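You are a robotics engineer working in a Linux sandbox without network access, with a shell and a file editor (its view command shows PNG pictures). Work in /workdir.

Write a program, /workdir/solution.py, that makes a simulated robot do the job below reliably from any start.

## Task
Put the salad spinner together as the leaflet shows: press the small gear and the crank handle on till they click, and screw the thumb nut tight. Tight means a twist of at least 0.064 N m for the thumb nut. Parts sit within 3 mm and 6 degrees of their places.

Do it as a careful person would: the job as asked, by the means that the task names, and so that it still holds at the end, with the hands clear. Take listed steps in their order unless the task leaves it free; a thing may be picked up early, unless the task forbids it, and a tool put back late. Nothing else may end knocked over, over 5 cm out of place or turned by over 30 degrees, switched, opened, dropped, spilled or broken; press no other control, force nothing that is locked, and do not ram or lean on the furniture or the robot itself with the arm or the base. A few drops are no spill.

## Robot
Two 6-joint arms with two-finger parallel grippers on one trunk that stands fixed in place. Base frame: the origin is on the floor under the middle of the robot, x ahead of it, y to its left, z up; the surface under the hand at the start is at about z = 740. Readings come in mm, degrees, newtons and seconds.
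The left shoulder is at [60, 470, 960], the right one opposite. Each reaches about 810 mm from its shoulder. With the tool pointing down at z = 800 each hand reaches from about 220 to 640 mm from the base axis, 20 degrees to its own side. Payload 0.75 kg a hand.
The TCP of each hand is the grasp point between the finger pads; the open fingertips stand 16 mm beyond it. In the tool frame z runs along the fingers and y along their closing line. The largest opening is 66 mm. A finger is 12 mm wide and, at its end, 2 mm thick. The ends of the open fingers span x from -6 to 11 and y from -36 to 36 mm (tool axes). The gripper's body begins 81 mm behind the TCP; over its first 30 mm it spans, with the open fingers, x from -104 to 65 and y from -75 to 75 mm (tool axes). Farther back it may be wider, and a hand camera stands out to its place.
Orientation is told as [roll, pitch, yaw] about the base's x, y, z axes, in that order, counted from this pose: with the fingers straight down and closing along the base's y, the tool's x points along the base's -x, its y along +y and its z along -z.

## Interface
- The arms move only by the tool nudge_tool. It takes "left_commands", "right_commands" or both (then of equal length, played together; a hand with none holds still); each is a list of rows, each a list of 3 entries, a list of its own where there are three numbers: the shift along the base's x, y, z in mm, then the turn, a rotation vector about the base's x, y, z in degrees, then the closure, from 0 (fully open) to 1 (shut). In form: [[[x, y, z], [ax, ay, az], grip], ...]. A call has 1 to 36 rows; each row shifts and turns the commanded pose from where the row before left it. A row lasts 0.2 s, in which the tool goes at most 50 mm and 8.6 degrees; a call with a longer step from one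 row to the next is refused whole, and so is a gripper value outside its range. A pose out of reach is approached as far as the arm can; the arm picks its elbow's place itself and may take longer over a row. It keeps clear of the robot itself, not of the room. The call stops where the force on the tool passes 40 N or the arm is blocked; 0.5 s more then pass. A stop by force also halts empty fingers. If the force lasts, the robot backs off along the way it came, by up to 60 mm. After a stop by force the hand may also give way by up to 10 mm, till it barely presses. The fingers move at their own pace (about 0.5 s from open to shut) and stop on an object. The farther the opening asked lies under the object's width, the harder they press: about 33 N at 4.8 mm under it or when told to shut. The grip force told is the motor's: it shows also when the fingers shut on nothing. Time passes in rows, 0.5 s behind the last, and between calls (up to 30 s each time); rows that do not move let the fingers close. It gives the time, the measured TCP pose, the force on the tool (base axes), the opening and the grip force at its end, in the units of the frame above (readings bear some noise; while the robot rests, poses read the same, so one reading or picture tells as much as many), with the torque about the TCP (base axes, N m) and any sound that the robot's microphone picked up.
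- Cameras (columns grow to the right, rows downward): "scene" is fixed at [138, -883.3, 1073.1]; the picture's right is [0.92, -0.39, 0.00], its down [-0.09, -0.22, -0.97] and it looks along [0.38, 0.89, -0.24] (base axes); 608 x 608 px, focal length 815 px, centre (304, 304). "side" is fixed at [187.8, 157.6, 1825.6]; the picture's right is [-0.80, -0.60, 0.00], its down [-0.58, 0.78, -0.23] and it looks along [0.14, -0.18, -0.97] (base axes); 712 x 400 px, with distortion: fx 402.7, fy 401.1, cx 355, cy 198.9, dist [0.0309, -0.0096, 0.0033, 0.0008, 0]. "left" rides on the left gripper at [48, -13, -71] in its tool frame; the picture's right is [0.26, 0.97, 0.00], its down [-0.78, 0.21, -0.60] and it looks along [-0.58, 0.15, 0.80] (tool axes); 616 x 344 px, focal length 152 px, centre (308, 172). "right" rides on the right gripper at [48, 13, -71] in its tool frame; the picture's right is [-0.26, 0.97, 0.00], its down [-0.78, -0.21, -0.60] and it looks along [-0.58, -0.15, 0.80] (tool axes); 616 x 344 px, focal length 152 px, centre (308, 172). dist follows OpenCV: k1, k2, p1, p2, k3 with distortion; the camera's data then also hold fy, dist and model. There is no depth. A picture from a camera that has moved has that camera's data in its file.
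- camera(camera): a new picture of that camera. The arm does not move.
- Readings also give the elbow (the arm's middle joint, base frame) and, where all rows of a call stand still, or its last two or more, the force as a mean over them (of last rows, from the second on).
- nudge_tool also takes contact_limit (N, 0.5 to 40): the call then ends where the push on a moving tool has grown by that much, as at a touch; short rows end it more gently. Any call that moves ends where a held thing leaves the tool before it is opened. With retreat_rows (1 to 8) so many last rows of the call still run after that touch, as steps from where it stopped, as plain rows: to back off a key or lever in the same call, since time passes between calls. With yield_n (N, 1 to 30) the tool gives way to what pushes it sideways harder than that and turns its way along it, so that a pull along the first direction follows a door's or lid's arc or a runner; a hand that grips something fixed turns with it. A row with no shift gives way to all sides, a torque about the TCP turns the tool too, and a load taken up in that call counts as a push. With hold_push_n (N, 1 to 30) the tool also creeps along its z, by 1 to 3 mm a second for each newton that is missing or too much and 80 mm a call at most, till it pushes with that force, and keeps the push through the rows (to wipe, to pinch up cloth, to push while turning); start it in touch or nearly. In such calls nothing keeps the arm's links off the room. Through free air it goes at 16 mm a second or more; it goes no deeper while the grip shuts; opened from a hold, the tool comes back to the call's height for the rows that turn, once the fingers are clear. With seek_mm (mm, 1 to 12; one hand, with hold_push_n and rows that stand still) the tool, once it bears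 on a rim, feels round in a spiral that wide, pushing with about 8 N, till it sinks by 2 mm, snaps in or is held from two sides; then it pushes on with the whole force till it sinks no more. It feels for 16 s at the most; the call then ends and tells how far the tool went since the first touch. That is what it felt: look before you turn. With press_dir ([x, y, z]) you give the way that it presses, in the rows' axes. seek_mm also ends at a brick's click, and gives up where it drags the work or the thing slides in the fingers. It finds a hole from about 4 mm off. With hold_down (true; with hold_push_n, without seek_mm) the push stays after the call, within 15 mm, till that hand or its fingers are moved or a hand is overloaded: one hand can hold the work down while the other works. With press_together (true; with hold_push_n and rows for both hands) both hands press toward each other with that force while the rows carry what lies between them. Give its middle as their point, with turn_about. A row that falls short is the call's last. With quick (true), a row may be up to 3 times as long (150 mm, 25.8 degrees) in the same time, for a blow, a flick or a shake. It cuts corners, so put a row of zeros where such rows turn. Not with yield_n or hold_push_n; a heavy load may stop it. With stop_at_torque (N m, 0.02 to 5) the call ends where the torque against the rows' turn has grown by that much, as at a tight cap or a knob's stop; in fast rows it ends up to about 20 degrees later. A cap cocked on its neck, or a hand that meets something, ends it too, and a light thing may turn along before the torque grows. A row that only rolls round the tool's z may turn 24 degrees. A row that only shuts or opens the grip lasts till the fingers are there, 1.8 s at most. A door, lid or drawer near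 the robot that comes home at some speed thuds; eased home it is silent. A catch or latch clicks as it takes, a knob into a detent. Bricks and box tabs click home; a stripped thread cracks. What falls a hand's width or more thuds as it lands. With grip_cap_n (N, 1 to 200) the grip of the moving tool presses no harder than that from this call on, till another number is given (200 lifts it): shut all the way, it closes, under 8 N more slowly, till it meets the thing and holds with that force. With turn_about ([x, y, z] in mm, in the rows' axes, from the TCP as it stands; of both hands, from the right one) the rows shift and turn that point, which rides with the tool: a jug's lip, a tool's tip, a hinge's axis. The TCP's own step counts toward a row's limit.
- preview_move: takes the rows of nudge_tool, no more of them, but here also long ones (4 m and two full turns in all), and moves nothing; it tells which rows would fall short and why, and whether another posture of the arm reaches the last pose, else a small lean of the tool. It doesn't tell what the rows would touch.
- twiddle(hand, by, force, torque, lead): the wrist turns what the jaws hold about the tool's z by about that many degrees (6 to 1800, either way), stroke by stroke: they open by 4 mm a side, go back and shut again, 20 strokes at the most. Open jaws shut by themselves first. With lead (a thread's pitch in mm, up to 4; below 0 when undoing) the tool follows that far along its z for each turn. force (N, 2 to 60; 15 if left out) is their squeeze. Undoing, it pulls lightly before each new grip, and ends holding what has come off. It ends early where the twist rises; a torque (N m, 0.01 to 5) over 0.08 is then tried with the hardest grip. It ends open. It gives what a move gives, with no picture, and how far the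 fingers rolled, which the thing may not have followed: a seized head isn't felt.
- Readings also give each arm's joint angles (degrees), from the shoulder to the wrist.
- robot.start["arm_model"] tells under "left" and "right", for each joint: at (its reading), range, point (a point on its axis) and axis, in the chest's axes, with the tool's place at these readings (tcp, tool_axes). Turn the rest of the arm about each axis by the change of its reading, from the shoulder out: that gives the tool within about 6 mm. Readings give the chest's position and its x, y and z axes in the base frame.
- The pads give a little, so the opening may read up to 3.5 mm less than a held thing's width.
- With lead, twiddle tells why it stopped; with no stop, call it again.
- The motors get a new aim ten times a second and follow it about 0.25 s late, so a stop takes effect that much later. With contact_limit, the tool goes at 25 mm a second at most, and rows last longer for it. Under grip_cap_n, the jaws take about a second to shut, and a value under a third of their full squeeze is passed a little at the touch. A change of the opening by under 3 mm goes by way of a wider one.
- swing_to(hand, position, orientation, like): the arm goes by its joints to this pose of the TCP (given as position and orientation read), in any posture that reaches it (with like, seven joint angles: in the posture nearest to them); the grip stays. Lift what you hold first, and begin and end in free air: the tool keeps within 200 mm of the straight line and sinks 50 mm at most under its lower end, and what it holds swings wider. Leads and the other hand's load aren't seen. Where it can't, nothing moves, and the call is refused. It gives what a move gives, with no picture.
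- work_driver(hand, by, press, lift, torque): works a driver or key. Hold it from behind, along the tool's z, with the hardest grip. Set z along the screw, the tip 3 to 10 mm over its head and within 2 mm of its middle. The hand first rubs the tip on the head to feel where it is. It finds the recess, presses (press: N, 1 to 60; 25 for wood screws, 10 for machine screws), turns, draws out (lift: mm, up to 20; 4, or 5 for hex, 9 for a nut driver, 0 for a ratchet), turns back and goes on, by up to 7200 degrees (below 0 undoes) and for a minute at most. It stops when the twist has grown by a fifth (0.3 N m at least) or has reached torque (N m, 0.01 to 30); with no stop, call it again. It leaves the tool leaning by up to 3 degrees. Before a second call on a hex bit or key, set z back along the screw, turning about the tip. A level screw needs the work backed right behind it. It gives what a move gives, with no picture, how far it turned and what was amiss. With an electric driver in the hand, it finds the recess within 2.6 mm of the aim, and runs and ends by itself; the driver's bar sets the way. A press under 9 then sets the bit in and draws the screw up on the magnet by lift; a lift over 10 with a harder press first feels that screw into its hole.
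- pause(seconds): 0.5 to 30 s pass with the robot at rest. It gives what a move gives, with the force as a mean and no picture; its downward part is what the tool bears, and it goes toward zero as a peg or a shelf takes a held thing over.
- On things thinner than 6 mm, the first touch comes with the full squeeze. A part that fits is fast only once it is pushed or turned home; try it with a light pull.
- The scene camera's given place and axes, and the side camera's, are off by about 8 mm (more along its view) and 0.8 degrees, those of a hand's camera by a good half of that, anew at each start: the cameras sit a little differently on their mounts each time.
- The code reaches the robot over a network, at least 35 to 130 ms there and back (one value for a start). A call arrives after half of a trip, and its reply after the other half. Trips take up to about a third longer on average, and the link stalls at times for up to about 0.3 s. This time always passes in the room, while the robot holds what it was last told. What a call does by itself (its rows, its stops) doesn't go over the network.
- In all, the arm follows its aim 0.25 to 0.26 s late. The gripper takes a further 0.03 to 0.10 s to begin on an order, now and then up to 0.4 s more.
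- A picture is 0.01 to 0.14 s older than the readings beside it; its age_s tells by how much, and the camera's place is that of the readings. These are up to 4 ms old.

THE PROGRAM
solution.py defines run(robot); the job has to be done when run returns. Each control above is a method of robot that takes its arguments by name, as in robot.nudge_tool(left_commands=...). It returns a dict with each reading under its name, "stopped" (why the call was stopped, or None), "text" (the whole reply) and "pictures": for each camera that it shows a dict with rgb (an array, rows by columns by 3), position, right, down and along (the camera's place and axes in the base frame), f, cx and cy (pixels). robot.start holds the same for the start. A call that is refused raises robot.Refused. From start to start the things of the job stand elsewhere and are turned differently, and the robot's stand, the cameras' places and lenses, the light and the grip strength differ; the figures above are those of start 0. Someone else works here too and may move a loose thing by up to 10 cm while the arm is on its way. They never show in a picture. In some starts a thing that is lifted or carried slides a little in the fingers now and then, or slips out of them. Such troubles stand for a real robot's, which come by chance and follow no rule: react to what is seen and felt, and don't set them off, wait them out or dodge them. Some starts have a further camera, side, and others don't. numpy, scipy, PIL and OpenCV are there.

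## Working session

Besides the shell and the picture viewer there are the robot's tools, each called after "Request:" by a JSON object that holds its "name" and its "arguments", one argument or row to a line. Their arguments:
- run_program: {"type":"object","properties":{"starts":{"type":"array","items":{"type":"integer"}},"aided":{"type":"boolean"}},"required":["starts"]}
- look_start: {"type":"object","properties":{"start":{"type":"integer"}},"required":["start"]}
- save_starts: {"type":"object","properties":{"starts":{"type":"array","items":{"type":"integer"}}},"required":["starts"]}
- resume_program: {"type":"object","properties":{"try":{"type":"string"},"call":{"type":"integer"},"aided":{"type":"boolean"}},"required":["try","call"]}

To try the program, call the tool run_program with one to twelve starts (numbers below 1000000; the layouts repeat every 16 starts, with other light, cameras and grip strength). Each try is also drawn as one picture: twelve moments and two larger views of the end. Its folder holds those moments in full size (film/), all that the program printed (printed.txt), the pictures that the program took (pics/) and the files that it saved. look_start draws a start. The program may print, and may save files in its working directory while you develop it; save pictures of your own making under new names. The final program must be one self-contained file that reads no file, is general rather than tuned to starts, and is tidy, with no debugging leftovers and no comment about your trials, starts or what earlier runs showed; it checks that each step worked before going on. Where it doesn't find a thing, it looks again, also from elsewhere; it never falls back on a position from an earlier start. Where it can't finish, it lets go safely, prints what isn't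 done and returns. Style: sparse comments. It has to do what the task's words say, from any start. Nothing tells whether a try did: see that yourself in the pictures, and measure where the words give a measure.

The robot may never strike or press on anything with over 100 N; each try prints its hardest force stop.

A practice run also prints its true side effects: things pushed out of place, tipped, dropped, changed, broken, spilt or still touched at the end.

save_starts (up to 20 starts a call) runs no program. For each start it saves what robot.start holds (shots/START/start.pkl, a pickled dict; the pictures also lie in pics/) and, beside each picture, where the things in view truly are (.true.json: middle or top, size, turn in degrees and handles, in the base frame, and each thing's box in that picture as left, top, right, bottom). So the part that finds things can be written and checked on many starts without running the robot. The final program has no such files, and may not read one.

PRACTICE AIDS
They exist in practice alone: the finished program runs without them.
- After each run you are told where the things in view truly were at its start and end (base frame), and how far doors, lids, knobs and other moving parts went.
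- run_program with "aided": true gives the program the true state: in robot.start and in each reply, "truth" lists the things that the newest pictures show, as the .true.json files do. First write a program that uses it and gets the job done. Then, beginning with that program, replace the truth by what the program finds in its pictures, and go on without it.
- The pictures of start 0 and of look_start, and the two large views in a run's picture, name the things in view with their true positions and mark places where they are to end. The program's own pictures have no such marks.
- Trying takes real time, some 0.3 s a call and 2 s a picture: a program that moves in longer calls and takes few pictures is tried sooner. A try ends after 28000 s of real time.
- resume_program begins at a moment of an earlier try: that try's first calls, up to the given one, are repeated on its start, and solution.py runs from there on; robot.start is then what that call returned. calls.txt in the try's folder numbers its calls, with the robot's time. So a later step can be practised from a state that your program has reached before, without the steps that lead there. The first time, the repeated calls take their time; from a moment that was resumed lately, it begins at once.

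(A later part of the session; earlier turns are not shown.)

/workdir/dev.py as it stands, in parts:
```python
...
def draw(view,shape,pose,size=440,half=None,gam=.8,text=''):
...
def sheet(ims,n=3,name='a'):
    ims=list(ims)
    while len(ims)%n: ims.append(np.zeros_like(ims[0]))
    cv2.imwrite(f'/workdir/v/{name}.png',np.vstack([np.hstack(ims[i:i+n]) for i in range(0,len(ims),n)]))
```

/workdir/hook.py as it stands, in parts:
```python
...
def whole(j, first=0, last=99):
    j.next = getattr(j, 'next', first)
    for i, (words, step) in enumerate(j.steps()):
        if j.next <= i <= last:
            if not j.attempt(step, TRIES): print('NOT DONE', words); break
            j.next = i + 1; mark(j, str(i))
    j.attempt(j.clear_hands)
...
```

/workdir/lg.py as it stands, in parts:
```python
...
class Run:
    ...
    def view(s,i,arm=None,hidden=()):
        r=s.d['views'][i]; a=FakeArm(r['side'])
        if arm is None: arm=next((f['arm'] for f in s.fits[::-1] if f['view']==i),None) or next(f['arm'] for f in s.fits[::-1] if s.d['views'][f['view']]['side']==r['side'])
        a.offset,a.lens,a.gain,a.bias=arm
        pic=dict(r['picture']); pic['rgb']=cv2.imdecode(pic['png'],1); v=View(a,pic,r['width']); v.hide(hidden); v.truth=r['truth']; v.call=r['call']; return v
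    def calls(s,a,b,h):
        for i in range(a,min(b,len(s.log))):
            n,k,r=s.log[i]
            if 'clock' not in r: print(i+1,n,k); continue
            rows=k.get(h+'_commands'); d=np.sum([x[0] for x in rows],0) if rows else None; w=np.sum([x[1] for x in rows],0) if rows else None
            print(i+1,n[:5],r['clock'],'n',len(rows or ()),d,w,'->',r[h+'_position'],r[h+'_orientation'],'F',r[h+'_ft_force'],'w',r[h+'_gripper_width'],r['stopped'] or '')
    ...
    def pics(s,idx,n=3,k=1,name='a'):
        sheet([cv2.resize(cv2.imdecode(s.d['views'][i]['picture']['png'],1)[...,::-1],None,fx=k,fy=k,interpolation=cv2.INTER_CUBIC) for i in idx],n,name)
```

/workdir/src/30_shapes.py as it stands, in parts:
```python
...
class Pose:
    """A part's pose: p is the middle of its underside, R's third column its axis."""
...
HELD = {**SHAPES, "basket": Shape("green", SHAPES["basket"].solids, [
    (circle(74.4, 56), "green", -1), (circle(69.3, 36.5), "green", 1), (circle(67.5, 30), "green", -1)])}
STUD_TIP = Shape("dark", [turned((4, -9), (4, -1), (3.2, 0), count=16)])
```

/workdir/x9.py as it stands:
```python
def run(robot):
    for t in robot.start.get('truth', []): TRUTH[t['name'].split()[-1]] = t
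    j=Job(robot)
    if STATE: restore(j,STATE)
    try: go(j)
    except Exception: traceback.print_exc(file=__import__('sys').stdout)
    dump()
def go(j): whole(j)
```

```bash
cd /workdir; head -130 runs/027*/printed.txt | cut -c1-240
```

```text
 21 survey: bowl(-5.6,1.0,1.2) basket(-6.8,1.8,-0.7) disc(-7.1,1.9,0.3) lid(-3.2,3.5,-0.1) wheel(-2.8,0.6,-1.7) gear(-7.8,2.9,2.1) nut(-6.1,0.1,2.3) handle(-5.0,1.7,1.7) front 246 l[0.1,0.1,0.0,-0.9,2.1,2.1] r[-0.2,-0.3,0.4,1.6,-0.1,-1.0]
== 0 at call 21 clock 32.6 pics 10
 23 inspect: bowl (512.3,-22.2,741.7 y-0 t0.1 s1.00/260) T(516,-26 z740 y6 t0)
 23 choose_spot: 368.0,0.0,740.0
 32 pick: gear (376.2,20.5,740.1 y23 t0.0 s0.87/78) r lean2 q6 62 str583 w31.4 held 1.4,0.0,15.9 T(382,19 z769 y-8 t0)
 42 push: 0.0 (325.1,-203.4,744.8 y71 t0.2) T(328,-206 z744 y41 t2) F1
 44 set_down: 324.0,-204.0,744.0
 54 pick: nut (260.9,22.0,740.6 y0 t0.0 s0.89/48) r lean1 q6 1 str536 w26.3 held 1.5,0.0,17.8 T(266,21 z764 y-18 t1)
 64 push: 0.0 (417.9,-407.2,745.4 y-58 t0.3) T(421,-410 z744 y-75 t0) F1
 66 set_down: 416.0,-408.0,744.0
 76 pick: handle (385.0,-101.2,740.6 y-0 t0.1 s0.96/52) r lean0 q6 1 str495 w22.3 held 0.6,0.0,26.8 T(391,-102 z766 y-173 t0)
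 85 push: 0.0 (561.6,-412.7,746.7 y-42 t0.4) T(565,-417 z744 y145 t0) F-0
 87 set_down: 560.0,-412.0,744.0
 90 inspect: bowl (512.8,-22.3,741.6 y-0 t0.3 s1.00/260) T(516,-26 z740 y6 t0)
 108 inspect: bowl (367.9,2.9,741.7 y-0 t0.2 s1.00/245) T(372,0 z740 y7 t0)
== 1 at call 108 clock 144.9 pics 20
 112 inspect: bowl (366.9,2.4,741.6 y0 t0.7 s0.97/234) T(372,0 z740 y7 t0)
 122 pick: basket (358.7,338.0,744.1 y0 t0.9 s0.93/141) l lean0 q6 2 str333 w23.9 held 4.6,-0.0,29.6 T(368,336 z768 y-89 t0)
 125 measure: gap 101.2 off -2.2,1.2 held 4.6,-0.0,29.6 s0.24 w23.9 (364.5,3.8,851.1 y-34 t0.6) T(371,0 z851 y-123 t0) F-2
 126 check_spinner: -62.4,110.7,0.1 s0.10
 131 measure: gap 23.4 off -0.7,1.4 held 4.6,-0.0,29.6 s0.25 w23.9 (366.1,4.0,773.5 y-33 t0.3) T(372,1 z772 y-123 t1) F2
 136 dip: (365.8,3.0,764.9 y-34 t0.5) T(372,0 z763 y-123 t1) F1
 141 push: 0.0 (365.8,2.6,753.1 y-33 t0.2) T(372,0 z752 y-123 t1) F-2
 142 measure: gap 2.9 off -1.0,-0.0 held 4.6,-0.0,29.6 s0.24 w23.9 (365.8,2.6,753.1 y-33 t0.2) T(372,0 z752 y-123 t1) F-2
 146 push: 4 (365.9,3.1,749.0 y-33 t0.1) T(372,0 z749 y-123 t0) F-0
 151 seated: True (365.3,3.5,749.6 y0 t0.9 s0.91/193) rel -1.6,1.1,-0.9 T(372,0 z749 y-123 t0)
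== 2 at call 151 clock 189.6 pics 27
 153 inspect: basket (365.4,3.3,749.5 y0 t0.8 s0.93/194) T(372,0 z749 y-123 t0)
 162 pick: disc (514.1,234.4,743.4 y0 t0.1 s1.00/198) l lean0 q6 2 str518 w10.8 held 3.4,-0.0,27.0 T(522,232 z767 y-89 t0)
 165 measure: gap 48.2 off -2.1,2.2 held 4.0,0.1,27.7 s1.00 w10.8 (364.0,4.8,855.2 y-30 t0.4) T(370,2 z855 y-119 t1) F-2
 166 check_spinner: 6.5,-46.1,-0.3 s0.10
 170 measure: gap 14.9 off -0.6,-0.8 held 3.9,-0.0,27.8 s0.99 w10.8 (365.5,1.9,822.5 y-30 t0.2) T(372,-1 z823 y-119 t0) F1
 172 dip: (366.1,3.5,810.6 y-30 t0.8) T(372,0 z810 y-119 t1) F2
 175 push: 0.0 (366.5,2.9,805.8 y-30 t0.3) T(372,0 z807 y-119 t0) F-1
 176 measure: gap -1.0 off 0.4,0.1 held 3.7,-0.2,27.8 s1.00 w10.8 (366.4,2.7,805.8 y-30 t0.3) T(372,0 z807 y-119 t0) F-1
 179 push: 4 (366.4,2.6,805.8 y-30 t0.4) T(372,0 z807 y-119 t0) F-2
 184 seated: True (366.1,3.2,806.7 y-0 t0.4 s1.00/206) rel 0.1,0.5,-0.8 T(372,1 z807 y-119 t0)
== 3 at call 184 clock 219.9 pics 34
 188 inspect: disc (367.3,2.7,806.0 y0 t0.1 s0.98/213) T(372,1 z807 y-119 t0)
 198 pick: lid (494.6,-253.9,743.3 y-92 t0.6 s0.92/184) r lean3 q6 -63 str484 w29.1 held 1.9,0.0,26.1 T(499,-256 z767 y-91 t0)
 201 measure: gap 59.7 off 2.1,1.7 held 0.2,-0.1,26.4 s0.74 w29.0 (369.5,4.4,878.8 y-122 t1.2) T(373,1 z876 y-118 t1) F-3
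 202 check_spinner: -1.0,-1.9,-0.1 s0.64
 206 measure: gap 39.0 off -0.8,0.0 held 0.3,-0.3,26.3 s0.76 w29.0 (366.6,2.8,858.7 y-122 t0.4) T(370,-1 z856 y-118 t1) F1
 211 dip: (368.5,2.1,845.7 y-122 t0.5) T(372,-1 z844 y-118 t1) F-1
 215 push: 0.0 (367.5,3.1,824.0 y-123 t0.7) T(371,0 z822 y-118 t1) F-2
 216 measure: gap 4.4 off -0.9,-1.0 held 2.0,-0.2,26.5 s0.79 w29.0 (366.5,1.8,823.7 y-123 t0.8) T(371,0 z822 y-118 t1) F-2
 221 push: 4 (367.0,0.7,819.2 y-123 t0.5) T(372,-1 z820 y-118 t0) F1
 222 measure: gap 0.1 off -0.7,-2.0 held 2.1,0.1,26.5 s0.82 w29.0 (366.6,0.7,819.3 y-123 t0.5) T(372,-1 z820 y-118 t0) F1
 227 seated: True (367.1,1.2,819.3 y-120 t0.2 s0.92/243) rel -0.3,-1.5,0.3 T(372,-1 z820 y-118 t0)
== 4 at call 227 clock 262.3 pics 42
 229 inspect: lid (367.0,0.9,819.2 y-120 t0.3 s0.94/245) T(372,-1 z820 y-118 t0)
 238 pick: gear (324.8,-203.8,744.0 y11 t0.0 s0.82/67) r lean2 q6 1 str372 w31.6 held 1.4,-0.0,17.0 T(329,-204 z769 y41 t0)
 242 measure: gap 35.9 off 2.4,1.1 held 0.9,-0.2,18.4 s0.89 w31.6 (369.0,1.5,876.3 y23 t0.6) T(373,-2 z878 y53 t0) F0 on (366.9,0.6,819.1 y-120 t0.5 s0.98/165)
 245 measure: gap 17.3 off -1.4,-1.1 held 1.1,-0.1,18.0 s0.98 w31.6 (365.5,0.1,857.8 y23 t0.3) T(370,-3 z859 y53 t1) F-0 on (367.0,1.3,819.4 y-120 t0.2 s1.00/133)
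 247 dip: (367.9,2.5,851.8 y23 t0.4) T(372,-1 z853 y53 t0) F2
   [250] heard: snap
 252 push: 0.0 (367.6,2.5,840.2 y23 t0.7) T(371,-1 z841 y53 t0) F3
 257 seated: True (367.3,2.5,839.6 y23 t0.0 s0.96/68) rel 0.4,1.3,-0.7 T(371,-1 z841 y53 t0)
== 5 at call 257 clock 291.5 pics 47
 259 inspect: lid (366.7,1.1,819.3 y-120 t0.1 s0.86/225) T(371,-1 z820 y-118 t0)
 259 find_stud: 0.8,-1.8,0.0
 268 pick: wheel (302.1,-371.9,744.2 y93 t0.4 s0.71/228) r lean0 q6 110 str265 w20.8 held 2.2,-0.0,25.7 T(306,-364 z768 y93 t0)
 271 measure: gap 51.0 off 1.9,-3.1 held 2.3,-0.0,25.5 s0.81 w20.8 (343.7,-44.8,891.5 y-121 t2.0) T(344,-55 z889 y-121 t2) F-2 on (366.7,1.2,819.4 y-120 t0.1 s0.99/138)
 274 measure: gap 39.7 off 0.9,-2.9 held 2.3,-0.0,25.5 s0.81 w20.8 (342.8,-44.5,880.2 y-121 t0.0) T(342,-55 z879 y-122 t0) F-0 on (366.6,1.4,819.4 y-120 t0.2 s1.00/145)
 276 dip: (341.7,-43.3,872.7 y-121 t0.3) T(341,-54 z872 y-122 t0) F2
 286 push: 0.0 (342.0,-43.9,841.0 y-121 t0.3) T(341,-55 z841 y-121 t0) F0
 287 measure: gap 0.5 off -0.9,-0.3 held 2.2,-0.0,25.3 s0.62 w20.8 (342.0,-43.9,841.1 y-121 t0.6) T(341,-55 z840 y-121 t0) F0 on (367.6,-0.6,819.3 y-120 t0.1 s0.92/157)
 290 push: 4 (341.8,-44.4,841.0 y-121 t0.4) T(341,-55 z841 y-121 t0) F-1
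 295 seated: True (341.8,-44.5,841.0 y-121 t0.0 s0.77/181) rel -1.1,-0.9,0.8 T(341,-55 z841 y-121 t0)
== 6 at call 295 clock 335.9 pics 53
 297 inspect: wheel (342.2,-44.3,840.7 y-121 t0.1 s0.77/186) T(341,-55 z841 y-121 t0)
 297 find_stud: 0.0,0.0,0.0
 319 pick: nut (472.0,-398.9,744.1 y-0 t0.0 s0.89/49) r lean0 q6 1 str422 w26.5 held 2.8,0.0,18.6 T(475,-402 z769 y-75 t0)
 323 measure: gap 29.2 off -0.3,-0.1 held 3.1,0.1,18.0 s0.80 w26.5 (342.0,-44.9,900.2 y47 t0.1) T(347,-47 z900 y-29 t0) F3 on (342.3,-44.8,840.6 y-121 t0.1 s0.76/171)
 327 measure: gap 9.3 off 0.0,-0.2 held 2.7,-0.1,18.6 s0.96 w26.5 (342.1,-45.0,880.1 y47 t0.1) T(346,-47 z881 y-29 t0) F4 on (342.2,-44.6,840.7 y-121 t0.3 s0.85/177)
 334 dip: (342.4,-44.5,871.9 y47 t0.0) T(347,-47 z872 y-29 t0) F1
 337 push: 0.0 (343.1,-43.8,870.3 y47 t0.5) T(347,-46 z871 y-28 t0) F-1
 338 measure: gap -0.4 off 0.5,0.3 held 2.8,-0.1,18.5 s0.84 w26.5 (343.1,-43.8,870.5 y47 t0.5) T(347,-46 z871 y-28 t0) F-1 on (342.7,-43.9,840.7 y-121 t0.4 s0.79/171)
 341 push: 4 (344.1,-42.4,870.5 y47 t0.7) T(348,-45 z871 y-28 t0) F5
 345 seated: True (343.9,-42.8,870.7 y0 t0.0 s0.96/50) rel 1.3,1.4,0.1 T(348,-45 z871 y-28 t0)
== 7 at call 345 clock 384.5 pics 61
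 347 inspect: wheel (343.8,-42.7,841.4 y-120 t0.2 s0.66/148) T(343,-53 z841 y-121 t0)
 350 lower: BLOCKED -0.6,-0.3,11.3
Trouble: the fingers don't get round the nut.
 354 inspect: wheel (344.0,-42.3,840.9 y-120 t0.1 s0.68/158) T(343,-53 z841 y-121 t0)
 361 roll: 299 tcp 344.3,-43.8,883.4 q6 149 T0.03 w26.7 T(348,-46 z870 y34 t0) T(374,-2 z820 y-120 t0)
 364 roll: -300 tcp 343.0,-44.8,882.1 q6 -149 T0.01 w36.7 T(348,-46 z870 y34 t0) T(374,-2 z820 y-120 t0)
 366 roll: 299 tcp 344.2,-45.3,881.5 q6 150 T0.02 w26.4 T(348,-46 z869 y96 t0) T(375,-3 z819 y-121 t0)
 369 roll: -300 tcp 344.2,-44.2,884.1 q6 -149 T0.01 w37.4 T(348,-46 z869 y96 t0) T(374,-3 z820 y-122 t0)
 371 roll: 300 tcp 343.6,-43.8,884.1 q6 150 T0.07 w26.0 T(348,-46 z868 y159 t0) T(374,-3 z819 y-122 t0)
 374 roll: -300 tcp 344.0,-43.7,883.9 q6 -149 T-0.03 w37.3 T(347,-46 z868 y159 t0) T(374,-3 z820 y-122 t0)
 376 roll: 300 tcp 342.7,-42.4,883.8 q6 149 T0.01 w26.2 T(347,-46 z867 y-139 t1) T(374,-3 z819 y-122 t0)
 379 roll: -300 tcp 343.5,-42.9,883.7 q6 -150 T0.02 w37.0 T(346,-46 z867 y-139 t0) T(373,-3 z820 y-122 t0)
 381 roll: 300 tcp 341.8,-41.8,883.1 q6 150 T0.0 w25.7 T(346,-46 z866 y-78 t0) T(375,-4 z819 y-125 t0)
 384 roll: -300 tcp 343.6,-42.0,884.9 q6 -150 T0.01 w37.0 T(346,-46 z865 y-78 t0) T(375,-4 z820 y-125 t0)
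 386 roll: 300 tcp 342.8,-42.0,884.9 q6 149 T0.0 w26.2 T(347,-47 z865 y-17 t1) T(375,-5 z819 y-124 t0)
 389 roll: -299 tcp 345.8,-41.9,884.7 q6 -149 T0.05 w37.1 T(347,-47 z864 y-17 t0) T(375,-4 z820 y-124 t0)
 391 roll: 299 tcp 344.2,-42.4,884.7 q6 149 T-0.01 w26.3 T(348,-48 z864 y44 t0) T(377,-7 z819 y-125 t0)
 394 roll: -299 tcp 344.6,-42.4,883.6 q6 -149 T0.02 w37.3 T(348,-48 z863 y44 t0) T(378,-6 z820 y-125 t0)
   [396] stopped in row 6 (right hand): the torque grew by the amount asked; the commanded pose is now the measured one
 396 roll: 300 tcp 344.4,-41.5,883.4 q6 -64 T-0.12 w26.1 T(347,-42 z863 y-39 t0) T(381,-4 z820 y-132 t0)
 397 roll: 3 tcp 343.9,-41.5,883.5 q6 -62 T0.01 w26.1 T(346,-42 z863 y-41 t0) T(381,-5 z820 y-133 t0)
 398 roll: 3 tcp 343.7,-41.0,883.5 q6 -60 T0.13 w26.1 T(346,-42 z863 y-44 t0) T(383,-6 z820 y-136 t0)
 399 roll: 3 tcp 341.8,-40.1,883.3 q6 -56 T0.1 w26.1 T(345,-41 z863 y-46 t0) T(383,-7 z820 y-138 t0)
 400 roll: 3 tcp 339.5,-38.7,883.6 q6 -53 T0.14 w26.1 T(343,-39 z863 y-49 t0) T(382,-7 z820 y-141 t0)
 405 inspect: wheel (338.4,-37.3,840.4 y-146 t0.2 s0.70/167) T(335,-45 z841 y-147 t0)
== 8 at call 405 clock 500.5 pics 64
 407 inspect: wheel (338.4,-37.4,840.5 y-146 t0.1 s0.68/164) T(335,-45 z841 y-147 t0)
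 416 pick: handle (561.1,-412.9,745.5 y-0 t0.0 s1.00/53) r lean0 q6 1 str509 w22.1 held 3.4,-0.0,27.0 T(565,-416 z769 y145 t0)
 419 measure: gap 38.7 off 1.1,-4.4 held 3.3,0.2,25.9 s0.72 w22.1 (299.5,-68.2,901.2 y53 t0.4) T(305,-69 z899 y-163 t0) F-2 on (338.5,-37.0,840.7 y-146 t0.3 s0.80/48)
 423 measure: gap 24.5 off 1.1,1.9 held 3.4,0.2,25.7 s0.78 w22.1 (299.1,-62.6,887.1 y53 t0.5) T(304,-64 z885 y-163 t1) F-0 on (338.2,-37.6,841.1 y-146 t0.7 s0.74/49)
 432 dip: (295.7,-66.0,874.7 y53 t1.7) T(301,-67 z872 y-162 t2) F1
   [434] heard: snap
 436 push: 0.0 (297.9,-63.4,863.8 y53 t0.4) T(303,-64 z861 y-163 t2) F-0
 441 seated: True (299.5,-61.9,864.5 y-0 t0.1 s0.74/37) rel 1.4,2.5,2.0 T(304,-64 z863 y-163 t0)
== 9 at call 441 clock 536.2 pics 69
```

View /workdir/runs/027_start0/film.png

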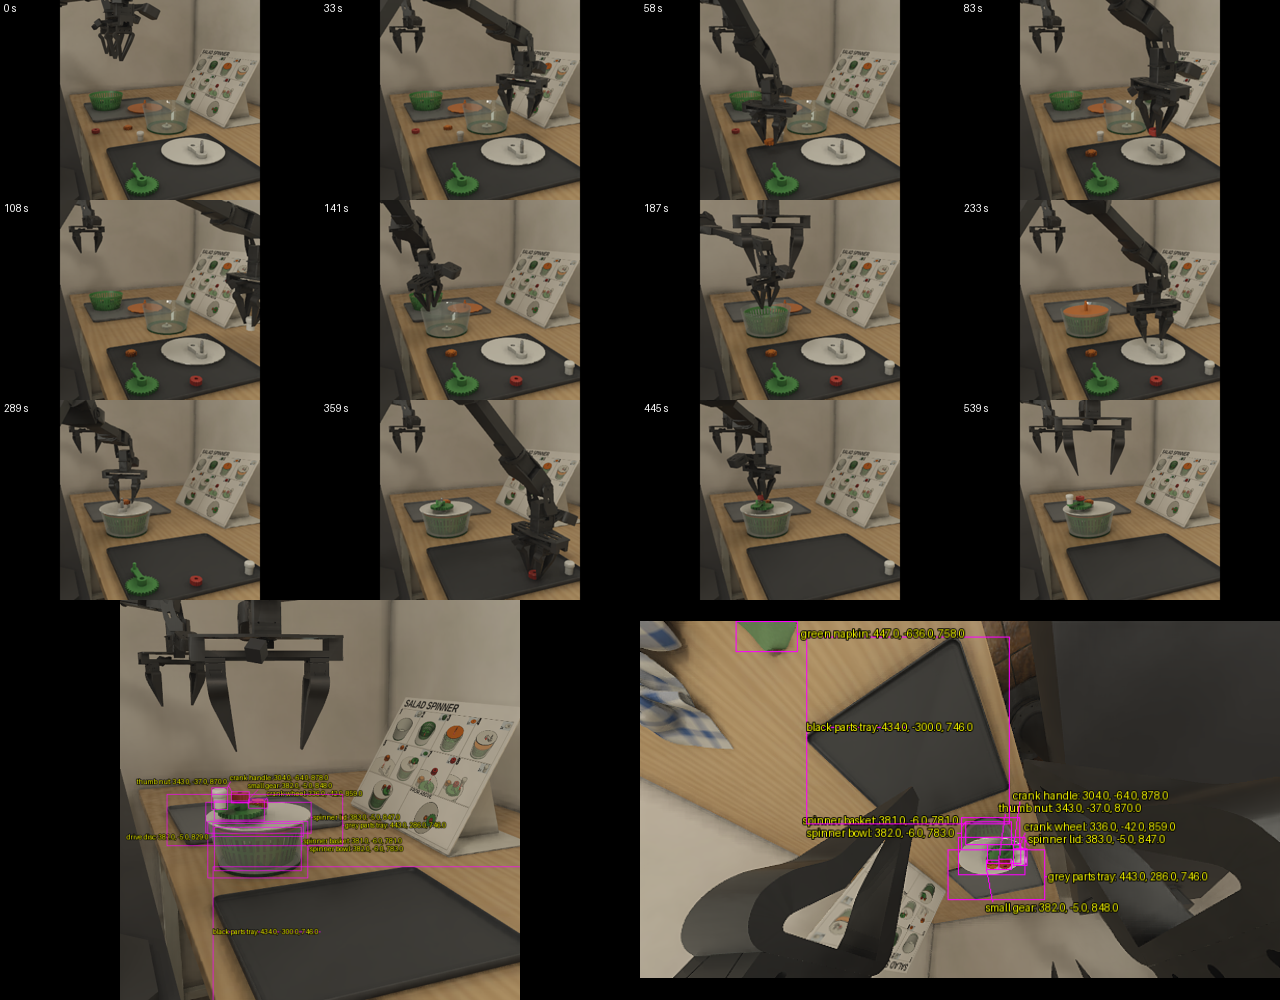

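```bash
cd /workdir
python3 - <<'E'
from lg import *
r=Run('027')
r.calls(423,436,'right'); print(); r.calls(327,334,'right'); print(); r.calls(347,351,'right')
idx=[i for i,v in enumerate(r.d['views']) if v['call'] in (125,126,166,202,419,423)]
r.pics(idx,2)
E
```

```text
424 nudge 522.0 n 1 [-0.92 -1.62 -0.04] [-0.47  0.26 -0.02] -> [303.5, -62.1, 913.3] [-1.7, -0.5, 59.4] F [2.3, 1.9, -2.8] w 22.1 
425 nudge 522.8 n 1 [1.77 1.84 0.07] [ 0.53 -0.51  0.08] -> [303.3, -61.4, 913.4] [-1.8, -0.7, 59.3] F [2.2, 2.5, -1.2] w 22.1 
426 nudge 523.5 n 1 [1.07 0.3  0.05] [ 0.08 -0.31  0.08] -> [304.1, -60.4, 913.5] [-1.9, -1.0, 59.4] F [2.0, 2.4, -2.0] w 22.1 
427 nudge 524.3 n 1 [-0.31 -1.7  -0.02] [-0.49  0.09  0.03] -> [304.6, -60.2, 913.6] [-2.0, -1.1, 59.6] F [3.4, 5.0, -1.1] w 22.1 
428 nudge 525.1 n 1 [-0.42 -0.75 -0.02] [-0.21  0.12 -0.01] -> [304.4, -61.8, 913.9] [-2.2, -0.8, 59.6] F [1.5, 2.4, -2.8] w 22.1 
429 nudge 525.9 n 1 [0.54 1.78 0.03] [ 0.51 -0.15 -0.02] -> [305.6, -60.6, 914.2] [-2.3, -1.3, 59.6] F [4.0, 6.7, -0.9] w 22.1 
430 nudge 526.6 n 1 [-1.81 -1.48 -0.09] [-0.42  0.52 -0.1 ] -> [305.1, -60.8, 914.2] [-2.2, -1.1, 59.6] F [3.0, 7.3, -1.1] w 22.1 
431 nudge 527.4 n 1 [-0.71 -0.22 -0.03] [-0.06  0.2  -0.05] -> [304.3, -61.3, 914.4] [-2.1, -1.0, 59.5] F [4.5, 6.9, -1.7] w 22.1 
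432 nudge 528.2 n 1 [ -1.53  -2.66 -26.52] [-2.78  1.6  -0.  ] -> [301.9, -63.2, 900.4] [-1.8, 1.2, 59.4] F [-0.7, -2.4, 1.3] w 22.1 
433 nudge 529.0 n 1 [ 1.74  0.83 -4.08] [ 1.45 -0.91 -0.11] -> [302.7, -62.5, 893.0] [-1.9, 0.2, 59.5] F [1.7, 2.7, 1.2] w 22.1 
434 nudge 529.8 n 1 [ 0.55 -0.5  -7.41] [ 0.03  0.05 -0.2 ] -> [302.8, -62.8, 889.7] [-1.9, -0.2, 59.5] F [1.0, 2.7, 6.5] w 22.1 
435 nudge 530.5 n 1 [ 0.13 -0.16 -3.31] [ 0.03  0.06 -0.08] -> [303.6, -61.2, 889.4] [-1.9, -0.9, 59.1] F [0.6, 2.6, 12.5] w 22.1 
436 nudge 531.3 n 1 [ 0.29  3.99 12.93] [ 1.23 -0.83  0.02] -> [303.5, -61.2, 889.6] [-1.9, -0.9, 59.1] F [-0.3, -0.8, -0.1] w 22.1 

328 nudge 370.6 n 1 [ 0.59  0.91 -0.02] [ 0.26 -0.17  0.01] -> [348.7, -43.4, 897.7] [-1.8, -0.4, 56.1] F [0.7, 1.9, 1.7] w 26.5 
329 nudge 371.4 n 1 [-0.85  0.55 -0.03] [ 0.16  0.24 -0.08] -> [348.3, -43.3, 896.9] [-1.8, -0.4, 56.1] F [1.2, 3.1, 1.9] w 26.5 
330 nudge 372.2 n 1 [-0.56  0.36 -0.02] [ 0.1   0.16 -0.05] -> [346.6, -42.6, 896.2] [-1.3, -0.4, 56.0] F [2.5, 2.3, 2.2] w 26.5 
331 nudge 373.0 n 1 [ 1.51 -0.98  0.05] [-0.28 -0.43  0.14] -> [346.8, -43.7, 894.7] [-1.5, -0.2, 56.0] F [3.2, 3.2, 1.8] w 26.5 
332 nudge 373.7 n 1 [ 1.16  1.79 -0.01] [ 0.51 -0.33  0.02] -> [347.9, -44.1, 894.6] [-1.8, -0.3, 56.1] F [-1.3, -2.3, 1.1] w 26.5 
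333 nudge 374.5 n 1 [-0.29  0.97 -0.02] [ 0.28  0.08 -0.05] -> [347.7, -43.4, 894.7] [-1.7, -0.4, 56.1] F [-4.3, -7.9, -0.5] w 26.5 
334 nudge 375.3 n 1 [-0.49 -0.74 -6.11] [-0.57  0.37 -0.  ] -> [347.7, -43.1, 890.5] [-1.6, -0.2, 56.1] F [-3.3, -4.4, 0.8] w 26.5 

348 nudge 391.1 n 24 [14.21 17.78  2.56] [ -0.81   4.15 149.59] -> [351.0, -42.4, 921.1] [2.2, -2.8, -155.1] F [-5.5, -9.3, -0.6] w 37.9 
349 swing 392.0 n 0 None None -> [347.7, -46.3, 896.5] [2.5, -1.4, -154.4] F [7.4, 10.0, -0.7] w 37.9 
350 nudge 392.8 n 1 [-0.47  3.54  0.93] [ 2.64 -2.    0.54] -> [347.5, -43.5, 898.2] [0.9, 1.8, -153.9] F [6.6, 9.2, -0.9] w 37.9 
351 nudge 394.0 n 2 [0. 0. 0.] [0. 0. 0.] -> [346.7, -43.1, 899.0] [0.9, 1.8, -153.8] F [2.5, 3.8, -2.9] w 52.0 
```

View /workdir/v/a.png

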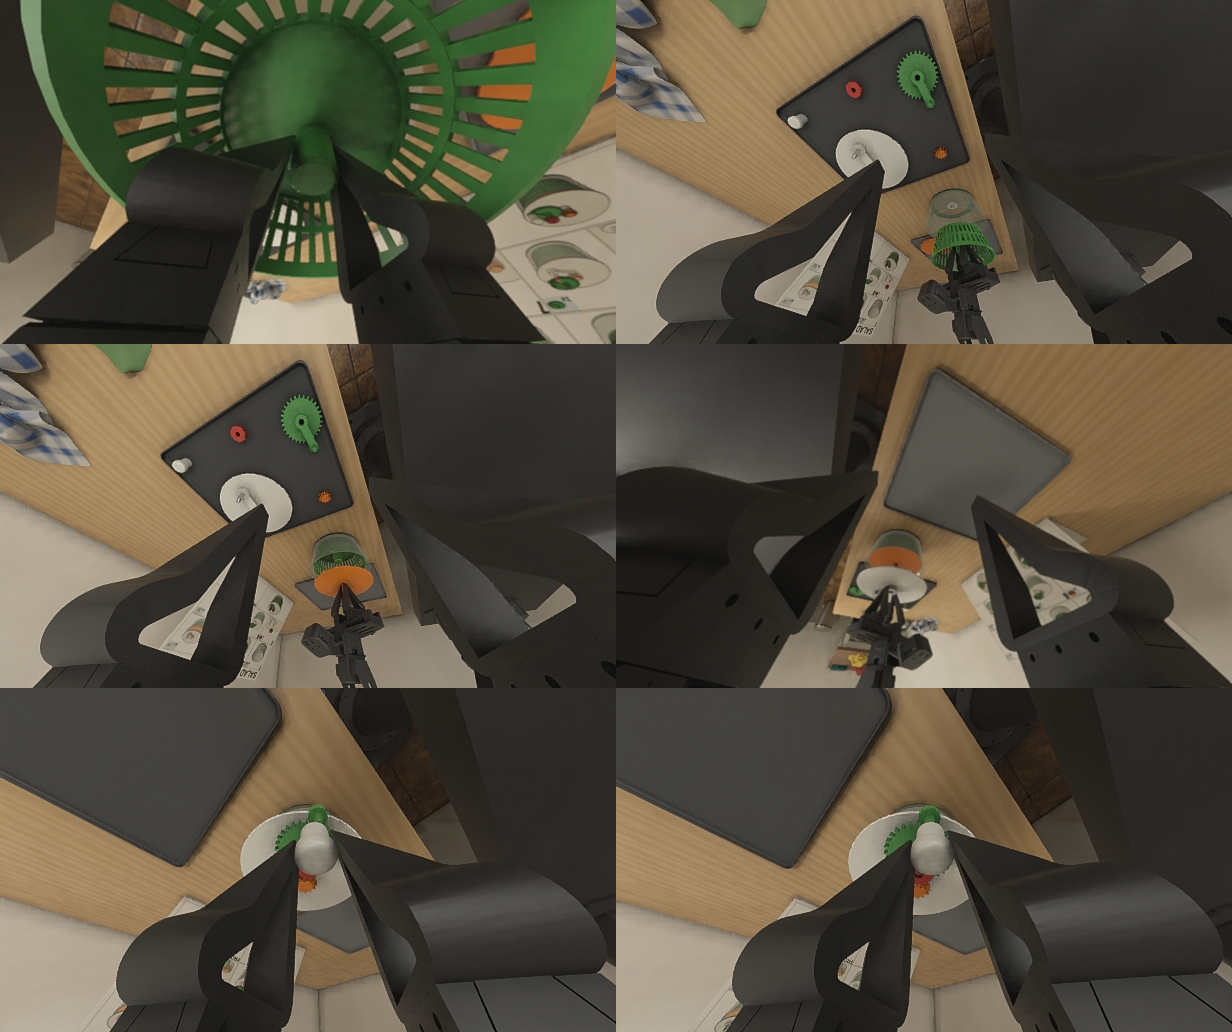

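```bash
cd /workdir && python3 - <<'E'
from lg import *
r=Run('027')
sel=[f for f in r.fits if f['by']=='measure_held' and f['name'] in('basket','lid','handle')]
sel=[sel[i] for i in (0,1,4,5,8,9)]+[f for f in r.fits if f['name']=='stud']+[f for f in r.fits if f['by']=='measure' and f['name']=='wheel'][-1:]
for f in sel: print(f['name'],f['view'],f['guess'][0],f['result'][0],f['result'][2:])
ims=[]
for f in sel:
    v=r.view(f['view'],f['arm'],f['hidden'] if f['by']=='measure' else ()); p,R,su,c=f['result']
    ims.append(draw(v,STUD_TIP if f['name']=='stud' else HELD[f['name']],Pose(p,R),500,text=f"v{f['view']} {f['name']} {su:.2f}/{c}"))
sheet(ims,3)
E
```

```text
handle 16 [ 560.22 -412.19  779.4 ] [ 558.84 -412.07  781.01] (0.9230769230769231, 36)
basket 22 [365.39   2.26 851.79] [365.22   2.39 851.99] (0.24274406332453827, 92)
lid 36 [370.28   5.35 879.02] [369.69   4.27 878.7 ] (0.7421383647798742, 118)
lid 38 [366.49   2.77 857.96] [366.65   2.54 858.02] (0.7610062893081762, 121)
handle 66 [299.87 -68.41 900.12] [299.77 -68.25 901.24] (0.725, 29)
handle 67 [298.97 -63.56 886.87] [299.37 -62.75 887.05] (0.7804878048780488, 32)
stud 47 [341.99 -41.85 873.26] [342.83 -43.65 873.26] (0.6363636363636364, 14)
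stud 53 [342.27 -44.26 873.67] [342.27 -44.26 873.67] (0.0, 0)
wheel 67 [338.5  -37.05 840.74] [338.21 -37.55 841.11] (0.7424242424242424, 49)
```

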